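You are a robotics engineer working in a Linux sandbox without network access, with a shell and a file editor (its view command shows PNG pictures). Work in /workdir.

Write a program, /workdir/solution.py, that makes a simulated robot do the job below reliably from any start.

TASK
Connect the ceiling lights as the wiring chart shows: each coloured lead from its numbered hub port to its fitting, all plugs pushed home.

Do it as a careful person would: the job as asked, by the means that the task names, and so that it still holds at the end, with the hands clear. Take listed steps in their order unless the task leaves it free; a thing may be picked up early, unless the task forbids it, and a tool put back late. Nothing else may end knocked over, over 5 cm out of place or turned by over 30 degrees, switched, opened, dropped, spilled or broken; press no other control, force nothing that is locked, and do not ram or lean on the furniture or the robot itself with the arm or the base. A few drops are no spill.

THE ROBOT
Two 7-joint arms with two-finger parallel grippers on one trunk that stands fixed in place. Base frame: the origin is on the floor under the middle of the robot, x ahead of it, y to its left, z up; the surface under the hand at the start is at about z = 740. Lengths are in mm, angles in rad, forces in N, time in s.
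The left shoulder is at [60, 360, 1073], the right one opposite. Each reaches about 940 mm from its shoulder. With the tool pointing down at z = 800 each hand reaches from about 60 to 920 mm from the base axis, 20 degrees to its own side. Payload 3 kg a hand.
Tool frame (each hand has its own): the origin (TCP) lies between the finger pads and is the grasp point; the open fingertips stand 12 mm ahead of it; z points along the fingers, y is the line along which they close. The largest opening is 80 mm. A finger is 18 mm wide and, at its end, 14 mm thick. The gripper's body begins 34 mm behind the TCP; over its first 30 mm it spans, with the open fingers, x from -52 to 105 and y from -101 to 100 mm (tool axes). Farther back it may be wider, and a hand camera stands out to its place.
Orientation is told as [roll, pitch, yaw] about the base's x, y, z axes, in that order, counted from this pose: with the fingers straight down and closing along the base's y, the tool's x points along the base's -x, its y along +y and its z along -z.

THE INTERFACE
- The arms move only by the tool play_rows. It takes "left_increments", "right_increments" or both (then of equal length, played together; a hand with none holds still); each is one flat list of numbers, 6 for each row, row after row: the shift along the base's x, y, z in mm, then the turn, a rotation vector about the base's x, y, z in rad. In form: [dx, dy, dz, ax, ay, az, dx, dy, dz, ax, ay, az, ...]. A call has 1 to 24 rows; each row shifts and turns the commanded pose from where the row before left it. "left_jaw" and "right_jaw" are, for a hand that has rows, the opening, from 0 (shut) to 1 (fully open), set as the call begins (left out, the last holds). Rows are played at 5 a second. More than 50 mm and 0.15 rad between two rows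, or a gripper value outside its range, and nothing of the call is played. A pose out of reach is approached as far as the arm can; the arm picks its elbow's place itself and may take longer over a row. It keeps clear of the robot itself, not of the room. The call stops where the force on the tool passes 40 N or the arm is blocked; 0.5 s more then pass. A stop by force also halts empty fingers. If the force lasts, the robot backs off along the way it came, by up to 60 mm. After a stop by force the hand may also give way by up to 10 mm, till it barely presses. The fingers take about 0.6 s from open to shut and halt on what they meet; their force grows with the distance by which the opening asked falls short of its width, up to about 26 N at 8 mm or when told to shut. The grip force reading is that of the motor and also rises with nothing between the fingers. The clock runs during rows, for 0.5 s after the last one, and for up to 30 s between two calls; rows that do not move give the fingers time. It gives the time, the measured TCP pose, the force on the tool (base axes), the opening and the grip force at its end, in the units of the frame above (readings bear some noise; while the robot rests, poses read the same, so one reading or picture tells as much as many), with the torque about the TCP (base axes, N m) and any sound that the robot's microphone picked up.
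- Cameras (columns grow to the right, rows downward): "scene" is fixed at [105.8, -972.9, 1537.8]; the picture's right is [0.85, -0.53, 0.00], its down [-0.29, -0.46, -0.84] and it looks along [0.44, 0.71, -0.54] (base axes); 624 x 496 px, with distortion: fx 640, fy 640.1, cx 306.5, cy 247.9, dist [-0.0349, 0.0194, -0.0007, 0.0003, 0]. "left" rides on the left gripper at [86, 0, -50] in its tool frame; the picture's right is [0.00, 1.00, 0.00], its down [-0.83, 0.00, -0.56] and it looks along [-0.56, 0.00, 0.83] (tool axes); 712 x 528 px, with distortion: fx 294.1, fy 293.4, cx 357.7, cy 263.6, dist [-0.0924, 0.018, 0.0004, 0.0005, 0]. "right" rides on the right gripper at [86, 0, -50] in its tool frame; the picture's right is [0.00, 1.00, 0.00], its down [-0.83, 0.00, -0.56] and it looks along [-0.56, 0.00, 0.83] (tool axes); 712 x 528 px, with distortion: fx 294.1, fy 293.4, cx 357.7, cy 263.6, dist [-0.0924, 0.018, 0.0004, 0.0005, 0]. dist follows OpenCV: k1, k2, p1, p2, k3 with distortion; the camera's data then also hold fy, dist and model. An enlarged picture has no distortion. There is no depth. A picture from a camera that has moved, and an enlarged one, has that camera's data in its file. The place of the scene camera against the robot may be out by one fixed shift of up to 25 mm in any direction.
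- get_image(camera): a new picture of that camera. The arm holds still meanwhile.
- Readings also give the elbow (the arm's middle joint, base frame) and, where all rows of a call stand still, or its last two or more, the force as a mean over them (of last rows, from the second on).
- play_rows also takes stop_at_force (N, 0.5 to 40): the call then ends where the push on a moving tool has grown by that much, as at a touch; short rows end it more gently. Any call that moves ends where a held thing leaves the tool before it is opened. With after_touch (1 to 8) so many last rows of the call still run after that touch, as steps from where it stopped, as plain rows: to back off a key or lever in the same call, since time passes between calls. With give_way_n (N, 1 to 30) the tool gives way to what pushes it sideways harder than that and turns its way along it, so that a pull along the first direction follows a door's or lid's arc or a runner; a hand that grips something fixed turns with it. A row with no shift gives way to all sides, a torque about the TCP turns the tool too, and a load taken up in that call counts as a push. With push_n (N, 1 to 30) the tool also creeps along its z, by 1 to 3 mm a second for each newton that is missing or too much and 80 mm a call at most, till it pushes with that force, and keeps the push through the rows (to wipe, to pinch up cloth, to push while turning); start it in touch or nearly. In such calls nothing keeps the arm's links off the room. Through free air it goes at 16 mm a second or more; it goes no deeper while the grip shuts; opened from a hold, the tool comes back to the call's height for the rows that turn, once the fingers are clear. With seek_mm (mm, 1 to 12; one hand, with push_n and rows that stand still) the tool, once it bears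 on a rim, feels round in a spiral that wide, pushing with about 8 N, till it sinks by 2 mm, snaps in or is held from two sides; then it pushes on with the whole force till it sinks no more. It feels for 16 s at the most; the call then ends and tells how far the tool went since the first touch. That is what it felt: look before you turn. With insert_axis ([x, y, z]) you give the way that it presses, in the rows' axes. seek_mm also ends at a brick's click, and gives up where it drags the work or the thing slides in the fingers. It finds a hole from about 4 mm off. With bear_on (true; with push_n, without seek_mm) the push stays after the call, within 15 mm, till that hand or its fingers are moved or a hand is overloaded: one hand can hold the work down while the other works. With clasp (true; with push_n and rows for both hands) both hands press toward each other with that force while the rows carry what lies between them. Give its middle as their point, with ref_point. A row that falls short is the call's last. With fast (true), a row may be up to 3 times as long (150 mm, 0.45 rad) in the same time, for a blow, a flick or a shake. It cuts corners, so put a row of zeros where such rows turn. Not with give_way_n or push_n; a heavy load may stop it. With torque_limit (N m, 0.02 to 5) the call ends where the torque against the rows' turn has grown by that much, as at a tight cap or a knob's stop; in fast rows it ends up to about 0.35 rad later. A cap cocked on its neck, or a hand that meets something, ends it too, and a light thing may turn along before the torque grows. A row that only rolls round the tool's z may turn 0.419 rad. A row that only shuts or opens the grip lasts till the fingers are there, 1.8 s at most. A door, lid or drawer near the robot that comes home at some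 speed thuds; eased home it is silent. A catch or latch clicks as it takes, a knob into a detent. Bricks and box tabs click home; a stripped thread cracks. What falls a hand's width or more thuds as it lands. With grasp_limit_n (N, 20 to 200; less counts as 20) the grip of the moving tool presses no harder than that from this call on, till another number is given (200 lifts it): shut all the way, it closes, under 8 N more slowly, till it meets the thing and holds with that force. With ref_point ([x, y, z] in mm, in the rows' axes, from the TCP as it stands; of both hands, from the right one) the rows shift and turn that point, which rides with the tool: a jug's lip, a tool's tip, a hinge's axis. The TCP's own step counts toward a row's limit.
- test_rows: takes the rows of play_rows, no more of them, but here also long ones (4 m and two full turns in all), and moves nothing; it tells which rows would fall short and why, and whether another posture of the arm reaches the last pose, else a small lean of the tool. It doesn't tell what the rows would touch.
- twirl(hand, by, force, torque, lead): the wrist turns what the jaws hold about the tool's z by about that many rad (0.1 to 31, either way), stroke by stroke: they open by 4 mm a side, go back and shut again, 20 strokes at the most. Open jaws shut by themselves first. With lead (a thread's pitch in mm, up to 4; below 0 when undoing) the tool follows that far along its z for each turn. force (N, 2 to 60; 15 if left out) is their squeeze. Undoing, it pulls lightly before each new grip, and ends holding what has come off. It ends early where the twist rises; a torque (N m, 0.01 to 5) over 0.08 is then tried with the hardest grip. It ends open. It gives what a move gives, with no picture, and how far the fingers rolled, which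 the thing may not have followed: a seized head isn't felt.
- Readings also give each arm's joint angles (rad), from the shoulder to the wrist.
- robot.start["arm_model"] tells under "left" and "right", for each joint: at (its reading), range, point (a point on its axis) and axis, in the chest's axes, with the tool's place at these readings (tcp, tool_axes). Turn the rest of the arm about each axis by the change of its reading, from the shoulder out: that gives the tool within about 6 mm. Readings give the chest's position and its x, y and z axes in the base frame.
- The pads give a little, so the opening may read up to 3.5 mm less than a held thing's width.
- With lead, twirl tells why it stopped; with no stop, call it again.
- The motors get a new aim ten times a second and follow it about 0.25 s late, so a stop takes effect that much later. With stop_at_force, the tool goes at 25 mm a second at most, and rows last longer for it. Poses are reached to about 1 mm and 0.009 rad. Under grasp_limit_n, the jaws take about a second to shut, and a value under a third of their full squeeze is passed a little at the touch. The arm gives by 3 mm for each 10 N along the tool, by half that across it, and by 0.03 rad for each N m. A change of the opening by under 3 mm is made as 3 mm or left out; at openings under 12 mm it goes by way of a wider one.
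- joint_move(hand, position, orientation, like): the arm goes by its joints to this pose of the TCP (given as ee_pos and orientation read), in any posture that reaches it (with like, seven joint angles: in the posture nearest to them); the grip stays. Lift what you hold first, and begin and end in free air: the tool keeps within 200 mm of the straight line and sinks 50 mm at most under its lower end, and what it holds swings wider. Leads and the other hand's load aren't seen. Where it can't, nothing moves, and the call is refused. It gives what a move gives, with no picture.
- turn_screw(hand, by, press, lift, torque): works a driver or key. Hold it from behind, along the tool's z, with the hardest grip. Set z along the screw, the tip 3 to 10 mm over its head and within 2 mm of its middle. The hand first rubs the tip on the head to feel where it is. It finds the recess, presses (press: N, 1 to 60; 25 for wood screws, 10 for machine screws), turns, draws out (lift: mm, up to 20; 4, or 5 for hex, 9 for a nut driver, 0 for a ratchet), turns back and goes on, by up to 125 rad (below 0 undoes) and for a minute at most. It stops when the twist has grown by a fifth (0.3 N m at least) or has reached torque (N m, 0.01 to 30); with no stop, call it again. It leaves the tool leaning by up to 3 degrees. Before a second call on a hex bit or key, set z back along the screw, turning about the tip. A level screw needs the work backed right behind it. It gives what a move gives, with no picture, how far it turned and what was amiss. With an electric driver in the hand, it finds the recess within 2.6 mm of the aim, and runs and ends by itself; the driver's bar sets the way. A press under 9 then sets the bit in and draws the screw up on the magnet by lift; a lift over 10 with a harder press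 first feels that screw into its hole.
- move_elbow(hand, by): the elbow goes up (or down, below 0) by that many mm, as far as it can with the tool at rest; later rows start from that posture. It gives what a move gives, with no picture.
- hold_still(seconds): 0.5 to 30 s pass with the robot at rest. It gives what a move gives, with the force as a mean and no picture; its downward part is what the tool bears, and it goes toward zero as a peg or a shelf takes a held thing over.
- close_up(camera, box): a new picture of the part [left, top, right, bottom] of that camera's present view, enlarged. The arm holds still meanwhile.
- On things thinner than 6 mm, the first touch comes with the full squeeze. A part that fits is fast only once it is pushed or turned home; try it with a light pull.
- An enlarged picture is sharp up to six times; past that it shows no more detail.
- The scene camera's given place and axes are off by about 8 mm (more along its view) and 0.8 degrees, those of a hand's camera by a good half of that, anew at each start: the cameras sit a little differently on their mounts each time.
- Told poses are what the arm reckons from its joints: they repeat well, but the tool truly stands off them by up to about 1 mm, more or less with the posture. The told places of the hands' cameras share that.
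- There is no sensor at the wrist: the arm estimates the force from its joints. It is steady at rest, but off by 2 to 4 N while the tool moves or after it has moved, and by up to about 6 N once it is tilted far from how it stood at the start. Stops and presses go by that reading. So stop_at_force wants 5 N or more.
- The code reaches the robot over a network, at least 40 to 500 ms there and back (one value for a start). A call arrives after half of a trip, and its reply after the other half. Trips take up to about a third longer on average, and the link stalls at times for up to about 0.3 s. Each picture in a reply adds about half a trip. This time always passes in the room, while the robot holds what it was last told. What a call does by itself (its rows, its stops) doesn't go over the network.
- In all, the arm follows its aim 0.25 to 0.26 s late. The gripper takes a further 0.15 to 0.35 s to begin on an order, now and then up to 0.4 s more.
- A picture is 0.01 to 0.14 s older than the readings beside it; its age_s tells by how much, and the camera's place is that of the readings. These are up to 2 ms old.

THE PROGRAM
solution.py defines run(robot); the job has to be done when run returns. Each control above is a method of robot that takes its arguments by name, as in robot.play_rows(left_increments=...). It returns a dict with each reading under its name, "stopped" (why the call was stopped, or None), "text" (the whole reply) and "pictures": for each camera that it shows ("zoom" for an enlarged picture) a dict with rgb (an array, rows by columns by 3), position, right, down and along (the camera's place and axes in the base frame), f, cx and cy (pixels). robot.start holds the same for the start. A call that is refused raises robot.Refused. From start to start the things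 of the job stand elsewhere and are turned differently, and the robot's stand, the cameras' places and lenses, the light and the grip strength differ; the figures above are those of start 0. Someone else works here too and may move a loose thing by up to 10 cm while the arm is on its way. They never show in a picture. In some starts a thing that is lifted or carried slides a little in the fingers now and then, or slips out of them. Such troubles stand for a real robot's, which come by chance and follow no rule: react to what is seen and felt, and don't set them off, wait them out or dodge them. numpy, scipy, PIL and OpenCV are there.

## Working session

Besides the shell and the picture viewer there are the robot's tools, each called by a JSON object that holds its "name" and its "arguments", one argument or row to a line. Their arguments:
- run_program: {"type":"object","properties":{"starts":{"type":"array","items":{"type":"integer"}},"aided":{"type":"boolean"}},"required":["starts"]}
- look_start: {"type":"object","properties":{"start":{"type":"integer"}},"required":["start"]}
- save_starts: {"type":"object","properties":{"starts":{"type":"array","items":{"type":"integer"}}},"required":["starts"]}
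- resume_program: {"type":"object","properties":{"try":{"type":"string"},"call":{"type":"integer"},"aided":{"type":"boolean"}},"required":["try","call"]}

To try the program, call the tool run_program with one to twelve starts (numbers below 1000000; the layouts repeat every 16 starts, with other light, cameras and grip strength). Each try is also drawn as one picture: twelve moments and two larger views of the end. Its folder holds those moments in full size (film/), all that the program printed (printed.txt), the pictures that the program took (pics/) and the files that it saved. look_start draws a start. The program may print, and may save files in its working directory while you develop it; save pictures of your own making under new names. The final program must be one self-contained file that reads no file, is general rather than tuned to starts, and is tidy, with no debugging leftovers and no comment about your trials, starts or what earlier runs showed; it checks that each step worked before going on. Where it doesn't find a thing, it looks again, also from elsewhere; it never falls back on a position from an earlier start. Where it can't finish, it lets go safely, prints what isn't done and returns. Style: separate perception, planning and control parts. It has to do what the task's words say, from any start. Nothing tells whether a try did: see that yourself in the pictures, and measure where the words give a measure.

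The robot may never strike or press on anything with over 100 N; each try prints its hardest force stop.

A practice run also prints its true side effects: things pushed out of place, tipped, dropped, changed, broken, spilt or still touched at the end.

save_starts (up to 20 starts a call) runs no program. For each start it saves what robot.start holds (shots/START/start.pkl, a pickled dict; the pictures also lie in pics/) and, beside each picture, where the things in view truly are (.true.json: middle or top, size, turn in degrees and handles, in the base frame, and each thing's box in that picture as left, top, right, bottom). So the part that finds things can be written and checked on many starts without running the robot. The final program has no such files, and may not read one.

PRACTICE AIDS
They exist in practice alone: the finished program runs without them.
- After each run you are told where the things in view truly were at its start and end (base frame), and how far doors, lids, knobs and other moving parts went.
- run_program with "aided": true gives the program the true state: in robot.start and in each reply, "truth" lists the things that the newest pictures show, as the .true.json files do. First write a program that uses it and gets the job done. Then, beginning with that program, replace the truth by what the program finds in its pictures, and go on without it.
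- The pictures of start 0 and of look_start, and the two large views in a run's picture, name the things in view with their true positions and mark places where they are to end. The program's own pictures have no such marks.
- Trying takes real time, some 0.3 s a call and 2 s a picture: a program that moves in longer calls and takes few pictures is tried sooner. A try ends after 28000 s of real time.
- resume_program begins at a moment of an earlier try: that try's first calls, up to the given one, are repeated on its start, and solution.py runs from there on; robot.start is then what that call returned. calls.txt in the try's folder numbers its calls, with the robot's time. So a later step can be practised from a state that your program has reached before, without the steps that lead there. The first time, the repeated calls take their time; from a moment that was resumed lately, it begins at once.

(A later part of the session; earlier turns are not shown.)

```bash
cd /workdir/dev; wc -l src/*.py; cat src/00_head.py src/10_geometry.py src/20_calib.py
```

```text
   33 src/00_head.py
  120 src/10_geometry.py
   61 src/20_calib.py
  161 src/30_row.py
  199 src/40_plugs.py
  385 src/50_plan.py
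  113 src/60_control.py
  386 src/70_job.py
 1458 total
"""Connect the ceiling lights as the wiring chart shows.

Lengths are in mm and angles in rad, in the robot's base frame.  A heading is
the direction of a plug's nose, counted from the base's x axis.
"""
import heapq
import itertools
from collections import Counter
from contextlib import contextmanager
from dataclasses import dataclass, field

import cv2
import numpy as np
from PIL import Image, ImageDraw, ImageFont
from scipy.optimize import least_squares, linear_sum_assignment
from scipy.spatial.distance import cdist
from scipy.spatial.transform import Rotation

HANDS = ("left", "right")
SIDE = {"left": 1, "right": -1}
UP = np.array([0.0, 0.0, 1.0])

# The parts.  A plug's frame: origin in the middle of its length, x along its nose, z up.
PLUG_WIDTH, PLUG_HEIGHT = 28.0, 18.0
PLUG_REAR, PLUG_SHOULDER, PLUG_TIP = -26.5, 13.5, 26.5
SOCKET_WIDTH, SOCKET_HEIGHT, SOCKET_LEVEL = 22.5, 10.5, 30.0
NOMINAL_TABLE = 740.0


class Trouble(Exception):
    """A step did not work."""


# ======================================================================
# Geometry
# ======================================================================

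TOOL_DOWN = np.diag([-1.0, 1.0, -1.0])


def turned(axes, angles):
    return Rotation.from_euler(axes, angles).as_matrix()


def wrapped(angle):
    return (angle + np.pi) % (2 * np.pi) - np.pi


def along(heading):
    return np.array([np.cos(heading), np.sin(heading), 0.0])


def grid(*axes):
    return np.stack(np.meshgrid(*axes, indexing="ij"), -1).astype(float)


def lattice(*blocks):
    """One list of points from blocks that each give their x, y and z values."""
    return np.vstack([grid(*block).reshape(-1, 3) for block in blocks]).astype(np.float32)


@dataclass(eq=False)
class Pose:
    """A frame: its origin and its axes, as columns."""
    origin: np.ndarray
    axes: np.ndarray

    def __matmul__(self, other):
        return Pose(self.place(other.origin), self.axes @ other.axes)

    def place(self, points):
        return np.asarray(points) @ self.axes.T + self.origin

    def inverse(self):
        return Pose(-self.origin @ self.axes, self.axes.T)

    def shifted(self, by):
        return Pose(self.origin + by, self.axes)

    @property
    def heading(self):
        return np.arctan2(self.axes[1, 0], self.axes[0, 0])


@dataclass
class Poses:
    """Many frames at once."""
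    origins: np.ndarray
    axes: np.ndarray

    def place(self, points):
        return points @ self.axes.transpose(0, 2, 1) + self.origins[:, None]

    def local(self, point):
        return ((point - self.origins)[:, None] @ self.axes).astype(np.float32)


def level_pose(origin, heading):
    return Pose(np.array(origin, float), turned("z", heading))


def tool_pose(origin, yaw=0.0, tilt=0.0):
    """The tool pointing down, its camera looking along yaw, its fingers tilted that way."""
    return Pose(np.array(origin, float), turned("yz", [-tilt, yaw]) @ TOOL_DOWN)


def values_at(image, pixels, outside=0):
    return cv2.remap(image, pixels.astype(np.float32), None, cv2.INTER_LINEAR, borderValue=(outside,) * 4)


class View:
    """A picture with its camera, corrected by the mount's error (turn and shift, camera axes) and its colour cast."""

    def __init__(self, picture, mount=np.zeros(6), cast=np.zeros(3)):
        self.rgb = np.ascontiguousarray(picture["rgb"])
        self.tones = np.log(self.rgb.astype(np.float32) + 8) - np.float32(cast)
        told = Rotation.from_matrix(np.array([picture["right"], picture["down"], picture["along"]]).T)
        self.origin = np.array(picture["position"], float) + told.apply(mount[3:])
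        self.axes = (told * Rotation.from_rotvec(mount[:3])).as_matrix()
        self.focal = np.array([picture["f"], picture.get("fy", picture["f"])], float)
        self.centre = np.array([picture["cx"], picture["cy"]], float)
        self.lens = np.array(picture.get("dist", np.zeros(5)), float)

    def project(self, points):
        """Pixels of the points; those behind the camera or far aside land outside the picture."""
        local = (np.asarray(points, float) - self.origin) @ self.axes
        depth = np.maximum(local[..., 2], 1e-3)
        x, y = np.clip(local[..., 0] / depth, -2.2, 2.2), np.clip(local[..., 1] / depth, -2.2, 2.2)
        k1, k2, p1, p2, k3 = self.lens
        r = x * x + y * y
        radial = 1 + r * (k1 + r * (k2 + r * k3))
        bent = [x * radial + 2 * p1 * x * y + p2 * (r + 2 * x * x),
                y * radial + p1 * (r + 2 * y * y) + 2 * p2 * x * y]
        return np.stack(bent, -1) * self.focal + self.centre

    def local_rays(self, pixels):
        matrix = np.array([[self.focal[0], 0, self.centre[0]], [0, self.focal[1], self.centre[1]], [0, 0, 1]])
        flat = cv2.undistortPointsIter(np.asarray(pixels, float).reshape(-1, 1, 2), matrix, self.lens,
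                                       None, None, (3, 30, 1e-6)).reshape(-1, 2)
        rays = np.c_[flat, np.ones(len(flat))]
        return rays / np.linalg.norm(rays, axis=1, keepdims=True)

    def sample(self, image, points, outside=np.nan):
        """The image's values at a sheet of points."""
        return values_at(image, self.project(points), outside)

    def unhidden(self):
        """Mask of the pixels that the open gripper does not cover."""
        rows, columns = np.indices(self.rgb.shape[:2])
        x, y = (columns - self.centre[0]) / self.focal[0], (rows - self.centre[1]) / self.focal[1]
        return (y < 0.24) | ((abs(x) < 0.26) & (y < 0.68))


# ======================================================================
# Perception: the cameras and the table's level
# ======================================================================

def calibrate(pictures):
    """The mount error of one hand's camera, from features shared by its pictures, and those features' places."""
    views = [View(picture) for picture in pictures]
    sift = cv2.SIFT_create(contrastThreshold=0.01, enable_precise_upscale=True)
    features = []
    for view in views:
        keys, codes = sift.detectAndCompute(cv2.cvtColor(view.rgb, cv2.COLOR_RGB2GRAY),
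                                            view.unhidden().astype(np.uint8))
        features.append((view.local_rays([key.pt for key in keys]), codes))
    which, rays = [], []
    for a, b in itertools.combinations(range(len(views)), 2):
        for best, second in cv2.BFMatcher().knnMatch(features[a][1], features[b][1], k=2):
            if best.distance < 0.75 * second.distance:
                which.append((a, b))
                rays.append((features[a][0][best.queryIdx], features[b][0][best.trainIdx]))
    if len(which) < 50:
        raise Trouble("the pictures have too little in common")
    origins = np.array([view.origin for view in views])[np.array(which)]
    axes = np.array([view.axes for view in views])[np.array(which)]
    rays = np.array(rays)

    def meet(mount):
        """For each pair of rays: the miss in pixels, the two ranges and the meeting point."""
        start = origins + axes @ mount[3:]
        way = np.einsum("npij,npj->npi", axes, rays @ Rotation.from_rotvec(mount[:3]).as_matrix().T)
        base, normal = start[:, 1] - start[:, 0], np.cross(way[:, 0], way[:, 1])
        size = np.linalg.norm(normal, axis=1) + 1e-9
        ranges = np.einsum("npi,ni->np", np.cross(base[:, None], way[:, ::-1]), normal) / size[:, None] ** 2
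        miss = (normal * base).sum(1) / size / np.linalg.norm(ranges, axis=1) * views[0].focal[0]
        return miss, ranges, start[:, 0] + way[:, 0] * ranges[:, :1]

    mount = np.zeros(6)
    miss, ranges, _ = meet(mount)
    sound = (abs(miss) < 10) & (ranges.min(1) > 80) & (ranges.max(1) < 900)
    origins, axes, rays = origins[sound], axes[sound], rays[sound]
    usual = np.array([0.008] * 3 + [3.0] * 3)
    for scale in (2.0, 0.5):
        mount = least_squares(lambda m: np.r_[meet(m)[0], 0.3 * m / usual], mount,
                              loss="cauchy", f_scale=scale, x_scale=usual).x
    miss, _, points = meet(mount)
    return mount, points[abs(miss) < 1]


def colour_cast(pictures):
    """The cast of one hand's camera, from the grey of the gripper at the foot of its pictures."""
    greys = np.vstack([View(picture).tones[-12:, 200:-200].reshape(-1, 3) for picture in pictures])
    return np.median(greys - greys.mean(1, keepdims=True), axis=0)


def table_level(points):
    heights = points[abs(points[:, 2] - NOMINAL_TABLE) < 25, 2]
    if len(heights) < 10:
        return NOMINAL_TABLE
    crowded = heights[(abs(heights - heights[:, None]) < 1.5).sum(1).argmax()]
    return float(np.median(heights[abs(heights - crowded) < 3]))
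```

```bash
cd /workdir/dev; cat src/30_row.py src/40_plugs.py
```

```text
# ======================================================================
# Perception: sockets, labels and the wiring chart
# ======================================================================

COLOURS = ("white", "red", "blue", "black")
PORTS = ("1", "2", "3", "4")
# For each fitting: the label over its socket and the first word of its name on the chart.
FITTINGS = {"exit sign": ("EXIT", "EXIT"), "presence sensor": ("SENSOR", "PRESENCE"),
            "white downlight": ("LED 9 W", "WHITE"), "black downlight": ("LED 9 W", "BLACK")}


def brightness(view):
    return np.where(view.unhidden(), view.rgb.max(2).astype(np.float32), np.nan)


def face_sheet(pose, wide, low, high, step):
    """Points of an upright face round the pose's origin, laid out as a picture seen from the front."""
    z, y = np.meshgrid(np.arange(high, low - step / 2, -step), np.arange(wide, -wide - step / 2, -step),
                       indexing="ij")
    return pose.place(np.stack([0 * y, y, z], -1))


def socket_likeness(view, image, pose, wide, high, step):
    """How much each point of the face looks like a socket: a dark slot, or a light rim on a dark box."""
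    pattern = face_sheet(level_pose((0, 0, 0), 0), 16, -9, 9, step)
    edge = np.maximum(abs(pattern[..., 1]) - SOCKET_WIDTH / 2, abs(pattern[..., 2]) - SOCKET_HEIGHT / 2)
    face = view.sample(image, face_sheet(pose, wide + 16, -high - 9, high + 9, step))
    seen = np.isfinite(face)
    face = np.where(seen, face, 0)
    likeness = np.maximum(*(cv2.matchTemplate(face, shape.astype(np.float32), cv2.TM_CCOEFF_NORMED) for shape in
                            (np.tanh(edge + 0.3), np.exp(-(edge - 0.3) ** 2) + 0.2 * (edge > 0))))
    whole = cv2.matchTemplate(seen.astype(np.float32), np.ones(edge.shape, np.float32), cv2.TM_CCORR) > edge.size - 1
    return np.where(whole, likeness, 0), whole


def sharpness(view, points):
    """Weight of a view for points on a face that looks toward the robot: more when near and square on."""
    way = points - view.origin
    return (np.maximum(way[..., 0], 0) * 200 ** 2 / np.linalg.norm(way, axis=-1) ** 3) ** 2


def find_sockets(views, table):
    """The sockets and a few runners-up, as (pose, likeness), with x into the socket."""
    images = [brightness(view) for view in views]

    def swept(pose, wide, high, step):
        sheet = face_sheet(pose, wide, -high, high, step)
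        total, weights = 0, 0.1
        for view, image in zip(views, images):
            likeness, whole = socket_likeness(view, image, pose, wide, high, step)
            weight = whole * sharpness(view, sheet)
            total = total + weight * cv2.GaussianBlur(cv2.dilate(likeness, np.ones((3, 3))), (3, 3), 0)
            weights = weights + weight
        return total / weights, sheet

    def peaks(layers, count):
        scores, points = (np.concatenate([layer[k].reshape((-1,) + layer[k].shape[2:]) for layer in layers])
                          for k in (0, 1))
        for _ in range(count):
            best = scores.argmax()
            yield scores[best], points[best]
            scores[abs(points[:, 1] - points[best, 1]) < 40] = -1

    level = table + SOCKET_LEVEL
    rough = [point for _, point in peaks([swept(level_pose((x, 0, level), 0), 510, 1.5, 1.5)
                                          for x in np.arange(660, 880, 3)], 5)]
    slope = np.median([(a[0] - b[0]) / (a[1] - b[1]) for a, b in itertools.combinations(rough, 2)])
    face = np.median([point[0] - slope * point[1] for point in rough])
    found = list(peaks([swept(level_pose((face + shift, 0, level), -slope), 510, 3, 0.75)
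                        for shift in np.arange(-6, 6.1)], len(PORTS) + len(FITTINGS) + 2))
    plain = np.array([point for score, point in found if score > 0.55])
    if len(plain) < 6:
        raise Trouble("the sockets cannot be seen")
    slope, face = np.polyfit(plain[:, 1], plain[:, 0], 1)
    return [(level_pose((face + slope * y, y, np.median(plain[:, 2])), -slope), score) for score, (_, y, _) in found]


def word_likeness(ink, word, heights):
    """How well the word, with letters of one of these heights in pixels, fits round each pixel."""
    sheet = Image.new("L", (60 * len(word) + 40, 100))
    ImageDraw.Draw(sheet).text((20, 15), word, 255, ImageFont.load_default(60), stroke_width=2)
    left, top, right, bottom = sheet.getbbox()
    letters = np.array(sheet.crop((left - 14, top - 10, right + 14, bottom + 10)), np.float32)
    best = np.full(ink.shape, -1.0)
    for height, stretch in itertools.product(heights, (0.92, 0.96, 1.0, 1.04, 1.08, 1.12)):
        scale = height / (bottom - top)
        shape = cv2.resize(letters, None, fx=scale * stretch, fy=scale, interpolation=cv2.INTER_AREA)
        if shape.shape[0] <= ink.shape[0] and shape.shape[1] <= ink.shape[1]:
            fit = cv2.matchTemplate(*(cv2.GaussianBlur(image, (0, 0), height / 14) for image in (ink, shape)),
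                                    cv2.TM_CCOEFF_NORMED)
            part = best[shape.shape[0] // 2:, shape.shape[1] // 2:][:fit.shape[0], :fit.shape[1]]
            np.maximum(part, fit, out=part)
    return best


def ink_of(face):
    """How much darker than the paper round it each pixel is, with a faint grain that keeps bare paper from matching."""
    face = np.nan_to_num(face)
    paper = cv2.morphologyEx(face, cv2.MORPH_CLOSE, np.ones((13, 13)))
    return ((paper - face) / (paper + 20) + np.random.default_rng(0).normal(0, 0.05, face.shape)).astype(np.float32)


def name_sockets(views, found):
    """The sockets by name, from the label over each; the black downlight's label is light on dark."""
    labels = {port: (port, (28, 31, 34)) for port in PORTS}
    labels.update({name: (label, (18, 19.5, 21)) for name, (label, _) in FITTINGS.items()})
    scores = []
    for pose, likeness in found:
        seen = (view.sample(brightness(view), face_sheet(pose, 36, 5, 34, 0.5))
                for view in sorted(views, key=lambda view: -sharpness(view, pose.origin)))
        faces = list(itertools.islice((face for face in seen if np.isfinite(face).all()), 2))
        scores.append([likeness + max((word_likeness(ink_of(255 - face if name == "black downlight" else face), *label).max()
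                                       for face in faces), default=0) for name, label in labels.items()])
    rows, columns = linear_sum_assignment(scores, maximize=True)
    if np.array(scores)[rows, columns].min() < 1.2:
        raise Trouble("the labels on the boxes cannot be read")
    return {list(labels)[column]: found[row][0] for row, column in zip(rows, columns)}


def find_chart(points, face, table):
    """Pose of the board behind the boxes (x into it, z up its slope), from the features that lie on it."""
    points = points[(points[:, 0] > face + 70) & (points[:, 0] < face + 400) & (points[:, 2] > table + 40)]
    if len(points) < 20:
        raise Trouble("the wiring chart cannot be seen")
    trios = points[np.random.default_rng(0).integers(len(points), size=(300, 3))]
    normals = np.cross(trios[:, 1] - trios[:, 0], trios[:, 2] - trios[:, 0])
    near = abs(((points[:, None] - trios[:, 0]) * normals).sum(2)) < 5 * np.linalg.norm(normals, axis=1)
    points = points[near[:, near.sum(0).argmax()]]
    normal = np.linalg.svd(points - points.mean(0), full_matrices=False)[2][2]
    normal *= np.sign(normal[0])
    axes = turned("yz", [-np.arcsin(normal[2]), np.arctan2(normal[1], normal[0])])
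    return Pose(axes @ np.percentile(points @ axes, [2, 98], axis=0).mean(0), axes)


def read_chart(view, board):
    """For each colour of lead, its port and its fitting.  The chart's rows are the ports, from the top."""
    step = 0.7
    ink = ink_of(view.sample(view.rgb.max(2).astype(np.float32), face_sheet(board, 270, -190, 190, step)))
    heights = np.arange(10, 15.1, 0.7) / step
    likeness, rows = word_likeness(ink, "LEAD", heights), []
    for _ in PORTS:
        row, column = np.unravel_index(likeness.argmax(), likeness.shape)
        rows.append((row, column))
        likeness[max(row - 30, 0):row + 30] = -1

    def read(words, start, end, what):
        """One of the words for each row; one row may be illegible, as it gets the word left over."""
        windows = [ink[max(row - 24, 0):row + 24, max(column + round(start / step), 0):column + round(end / step)]
                   for row, column in sorted(rows)]
        scores = np.array([[word_likeness(window, word, heights).max() if window.size else -1
                            for word in words.values()] for window in windows])
        chosen = linear_sum_assignment(scores, maximize=True)
        if np.sort(scores[chosen])[1] < 0.6:
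            raise Trouble(f"{what} cannot be read")
        return [list(words)[column] for column in chosen[1]]

    colours = read({colour: colour.upper() for colour in COLOURS}, -105, -15, "the chart's leads")
    fittings = read({name: word for name, (_, word) in FITTINGS.items()}, 50, 200, "the chart's fittings")
    return dict(zip(colours, zip(PORTS, fittings)))


# ======================================================================
# Perception: the table and the plugs
# ======================================================================

BODY = np.array([(PLUG_REAR, -PLUG_WIDTH / 2, -PLUG_HEIGHT / 2), (PLUG_SHOULDER, PLUG_WIDTH / 2, PLUG_HEIGHT / 2)])
NOSE = np.array([(PLUG_SHOULDER, -11.0, -5.0), (PLUG_TIP, 11.0, 5.0)])
BOOT = np.array([(PLUG_REAR - 13, -6.0, -6.0), (PLUG_REAR, 6.0, 6.0)])
SURE, SURELY_HELD = 0.66, 1.2  # likenesses from which a plug counts as seen, on the table and in the fingers


@dataclass
class Table:
    level: float
    front: float
    back: float

    def sheet(self, step, aim, radius):
        """Points of the top near the aim."""
        return grid(np.arange(max(self.front, aim[0] - radius), min(self.back, aim[0] + radius), step),
                    np.arange(aim[1] - radius, aim[1] + radius, step), [self.level])[:, :, 0]


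def find_table(views, level, face):
    """The strip of table on which leads may lie, from the edge nearest the robot."""
    sheet = grid(np.arange(face - 400, face - 140, 2), np.arange(-400, 400, 8), [level])[:, :, 0]
    tops = [view.sample(view.tones, sheet) for view in views]
    steps = np.concatenate([np.linalg.norm(top[2:] - top[:-2], axis=2) for top in tops], axis=1)
    return Table(level, sheet[1 + np.median(np.nan_to_num(steps), axis=1).argmax(), 0, 0], face + 90)


def ramp(value, zero, one):
    return np.clip((value - zero) / (one - zero), 0, 1)


def weighted(terms, weights):
    return (terms * weights).sum(1) / (weights.sum(1) + 1)


def crosses(box, start, way, near):
    """Whether the lines start + t * way meet the box at some t above near."""
    enter, leave = near, np.inf
    for axis in range(3):
        rate = 1 / (way[..., axis] + np.float32(1e-6))
        first, second = ((np.float32(side) - start[..., axis]) * rate for side in box[:, axis])
        enter, leave = np.maximum(enter, np.minimum(first, second)), np.minimum(leave, np.maximum(first, second))
    return leave > enter


def plug_edges():
    """Points on the plug's rounded edges, with each edge's direction and the normals of its two faces."""
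    edges = []
    for box, axis, ends in itertools.product((BODY, NOSE), range(3), itertools.product((0, 1), repeat=2)):
        others = [k for k in range(3) if k != axis]
        normals = np.eye(3)[others] * (2 * np.array(ends) - 1)[:, None]
        if box is NOSE and normals[0, 0] < 0:
            continue
        corner = np.zeros(3)
        corner[others] = box[ends, others]
        low, high = box[0, axis] + 3, box[1, axis] - 3
        for place in np.linspace(low, high, 2 + int((high - low) / 6)):
            edges.append([corner + place * np.eye(3)[axis] - 0.45 * normals.sum(0), np.eye(3)[axis], *normals])
    return np.array(edges, np.float32).transpose(1, 0, 2)


EDGES = plug_edges()
SHELL = lattice(((-23, -12, 0, 10), (-11, 0, 11), (7,)), ((-23, 10), (-11, 11), (-4,)), ((17, 21, 24), (-9, -7, 7, 9), (3,)))
INSIDE = np.vstack([SHELL, lattice((range(-51, -29, 3), (0,), (0,)))])
AROUND = lattice(((-20, -6, 8, 22), (-18, 18), (-6, 8)), ((30, 33, 36), (-4, 0, 4), (0,)),
                 ((-32, -36, -40), (-10, 10), (-2, 2)))


class Look:
    """A view of the table round an aim, prepared for finding plugs in it."""

    def __init__(self, view, table, aim):
        self.view, self.table, self.aim = view, table, aim
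        self.clear = view.unhidden()
        self.tones = {}
        red, green, blue = self.blurred(1.0).transpose(2, 0, 1)
        light, warmth = (red + green + blue) / 3, red - blue
        top = view.sample(np.where(self.clear, light, np.nan), table.sheet(4, aim, 300)[:55])
        if np.isfinite(top).sum() < 50:
            raise Trouble("the table is not in view")
        light -= np.nanmedian(top)
        self.masks = {"white": ramp(abs(warmth), 0.2, 0.1) * ramp(light, 0.1, 0.55),
                      "black": ramp(warmth, 0.08, 0) * ramp(warmth, -0.3, -0.18) * ramp(light, 0.75, 0.45),
                      "red": ramp((red - green) * np.exp(light), 0.22, 0.4),
                      "blue": ramp(-warmth * np.exp(light), 0.16, 0.35)}

    def blurred(self, blur):
        if blur not in self.tones:
            self.tones[blur] = cv2.GaussianBlur(self.view.tones, (0, 0), blur)
        return self.tones[blur]

    def blur_for(self, point, length):
        """That length at that point in pixels, to the half pixel."""
        return max(1.0, round(2 * length * self.view.focal[0] / np.linalg.norm(point - self.view.origin)) / 2)

    def edges(self, poses, blur):
        """For many poses: how strongly the picture shows each edge point, and whether that point is in sight."""
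        eye = poses.local(self.view.origin)
        points, ways, *normals = EDGES
        seen = np.maximum(*(((eye - points) * normal).sum(2) for normal in normals)) > 0
        for core in (BODY - [(-1.2,), (1.2,)], NOSE - [(-1.2,), (1.2,)], BOOT):
            seen &= ~crosses(core, points, eye - points, 0)
        here = self.view.project(poses.place(points))
        aside = (self.view.project(poses.place(points + ways)) - here)[..., ::-1] * (1, -1)
        aside *= blur / (np.linalg.norm(aside, axis=2, keepdims=True) + 1e-6)
        step = np.linalg.norm(values_at(self.blurred(blur), here + aside) - values_at(self.blurred(blur), here - aside), axis=2)
        return step / (step + 0.25), seen

    def tint(self, colour, points):
        return self.view.sample(self.masks[colour], points, outside=0)

    def likeness(self, colour, poses, blur):
        """For many poses: how well a plug so placed explains the picture's edges and colours, about 1 at best."""
        eye = poses.local(self.view.origin)
        free = ~(crosses(BODY * 1.1, AROUND, eye - AROUND, -9) | crosses(NOSE * 1.1, AROUND, eye - AROUND, -9))
        fill = self.tint(colour, poses.place(INSIDE)).mean(1) - 0.7 * weighted(self.tint(colour, poses.place(AROUND)), free)
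        return 0.7 * weighted(*self.edges(poses, blur)) + 0.5 * fill

    def held_likeness(self, colour, poses, blur):
        """The like for a plug between the fingers, where every further edge in sight counts in favour."""
        strength, seen = self.edges(poses, blur)
        ahead = AROUND[AROUND[:, 0] > 5]
        fill = self.tint(colour, poses.place(SHELL)).mean(1) - 0.7 * self.tint(colour, poses.place(ahead)).mean(1)
        return ((strength - 0.15) * seen).sum(1) / 32 + fill

    def seated_likeness(self, colour, poses, blur):
        """The like for a plug whose nose is hidden in a socket."""
        strength, seen = self.edges(poses, blur)
        outer, behind = INSIDE[INSIDE[:, 0] < PLUG_SHOULDER], AROUND[AROUND[:, 0] < PLUG_REAR - 8]
        fill = self.tint(colour, poses.place(outer)).mean(1) - 0.7 * self.tint(colour, poses.place(behind)).mean(1)
        return 0.7 * weighted(strength, seen & (EDGES[0, :, 0] < PLUG_SHOULDER - 2)) + 0.5 * fill

    def fit(self, measure, colour, pose, spread, rounds, finest):
        """The best pose near this one, and its measure; spread is in the plug's own shifts and turns."""
        random, best, spread = np.random.default_rng(0), np.zeros(6), np.array(spread, float)
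        for k in range(rounds):
            tries = best + random.normal(size=(160, 6)) * spread
            tries[0] = best
            poses = Poses(pose.place(tries[:, :3]), pose.axes @ Rotation.from_rotvec(tries[:, 3:]).as_matrix())
            scores = measure(colour, poses, self.blur_for(pose.origin, 1.6 if k < rounds / 2 else finest))
            elite = tries[np.argsort(-scores)[:14]]
            best, spread = elite.mean(0), 0.25 * spread + 0.75 * elite.std(0)
        return Pose(poses.origins[scores.argmax()], poses.axes[scores.argmax()]), scores.max()

    def refit(self, colour, pose):
        return self.fit(self.likeness, colour, pose, (2.5, 2.5, 0, 0, 0, 0.12), 7, 0.8)

    def held(self, colour, pose):
        """The pose of a plug in the fingers, which may have slid or tipped away from that one, and its likeness."""
        starts = [pose @ Pose((rise - 13 * pitch) * UP, turned("y", pitch)) for pitch in (0, -0.3, 0.3) for rise in (0, -5, 6)]
        return max((self.fit(self.held_likeness, colour, start, (2.5, 0.6, 2.5, 0, 0.1, 0), 12, 0.4) for start in starts),
                   key=lambda item: item[1])

    def gap(self, colour, home):
        """How far the plug stands out from that pose in its socket; None if none is seen there."""
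        pose, score = max((self.fit(self.seated_likeness, colour, home @ level_pose((-out, 0, 0), 0), (2, 1, 0, 0, 0, 0), 7, 0.8)
                           for out in (0, 5, 10)), key=lambda item: item[1])
        return -(home.inverse() @ pose).origin[0] if score > SURE else None

    def sees(self, points, screens):
        """Whether none of the (pose, corners) boxes hides each point."""
        return ~np.any([crosses(box, pose.inverse().place(points), (self.view.origin - points) @ pose.axes, 0)
                        for pose, box in screens], axis=0)

    def plugs(self, colour, radius, screens):
        """Sightings, as (pose, likeness, colour), of plugs that lie near the aim; some may claim the same room."""
        sheet = self.table.sheet(2, self.aim, radius) + (PLUG_HEIGHT - 4) * UP
        mask = np.nan_to_num(self.view.sample(np.where(self.clear, self.masks[colour], 0), sheet))
        seeds = sheet[::2, ::2][(cv2.blur(mask, (10, 10)) > 0.6)[::2, ::2] & (cv2.blur(mask, (50, 50)) < 0.7)[::2, ::2]]
        seeds = seeds[self.sees(seeds, screens)] - (PLUG_HEIGHT / 2 - 4) * UP
        if not len(seeds):
            return []
        headings = np.arange(0, 2 * np.pi, np.pi / 10)
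        places = np.array([seeds + 5 * along(heading) for heading in headings])
        scores = np.array([self.likeness(colour, Poses(origins, turned("z", heading)[None]), self.blur_for(self.aim, 2.2))
                           for origins, heading in zip(places, headings)])
        found = []
        while len(found) < 14 and scores.max() > 0.42:
            turn, seed = np.unravel_index(scores.argmax(), scores.shape)
            found.append(self.refit(colour, level_pose(places[turn, seed], headings[turn])))
            if found[-1][1] > SURE:
                found.append(self.refit(colour, found[-1][0] @ level_pose((-7, 0, 0), np.pi)))
            scores[np.ix_(abs(wrapped(headings - headings[turn])) < 0.8,
                          np.linalg.norm(seeds - seeds[seed], axis=1) < 16)] = 0
        return [(pose, score, colour) for pose, score in found
                if score > SURE and self.sees(pose.place((-6, 0, PLUG_HEIGHT / 2)), screens)]


def distinct(sightings):
    """Of the sightings that claim the same room, the best; best first."""
    kept = []
    for sighting in sorted(sightings, key=lambda item: -item[1]):
        if not any((abs((other.inverse() @ sighting[0]).place(SHELL)[:, :2]) < (22, 11)).all(1).any()
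                   for other, _, _ in kept):
            kept.append(sighting)
    return kept
```

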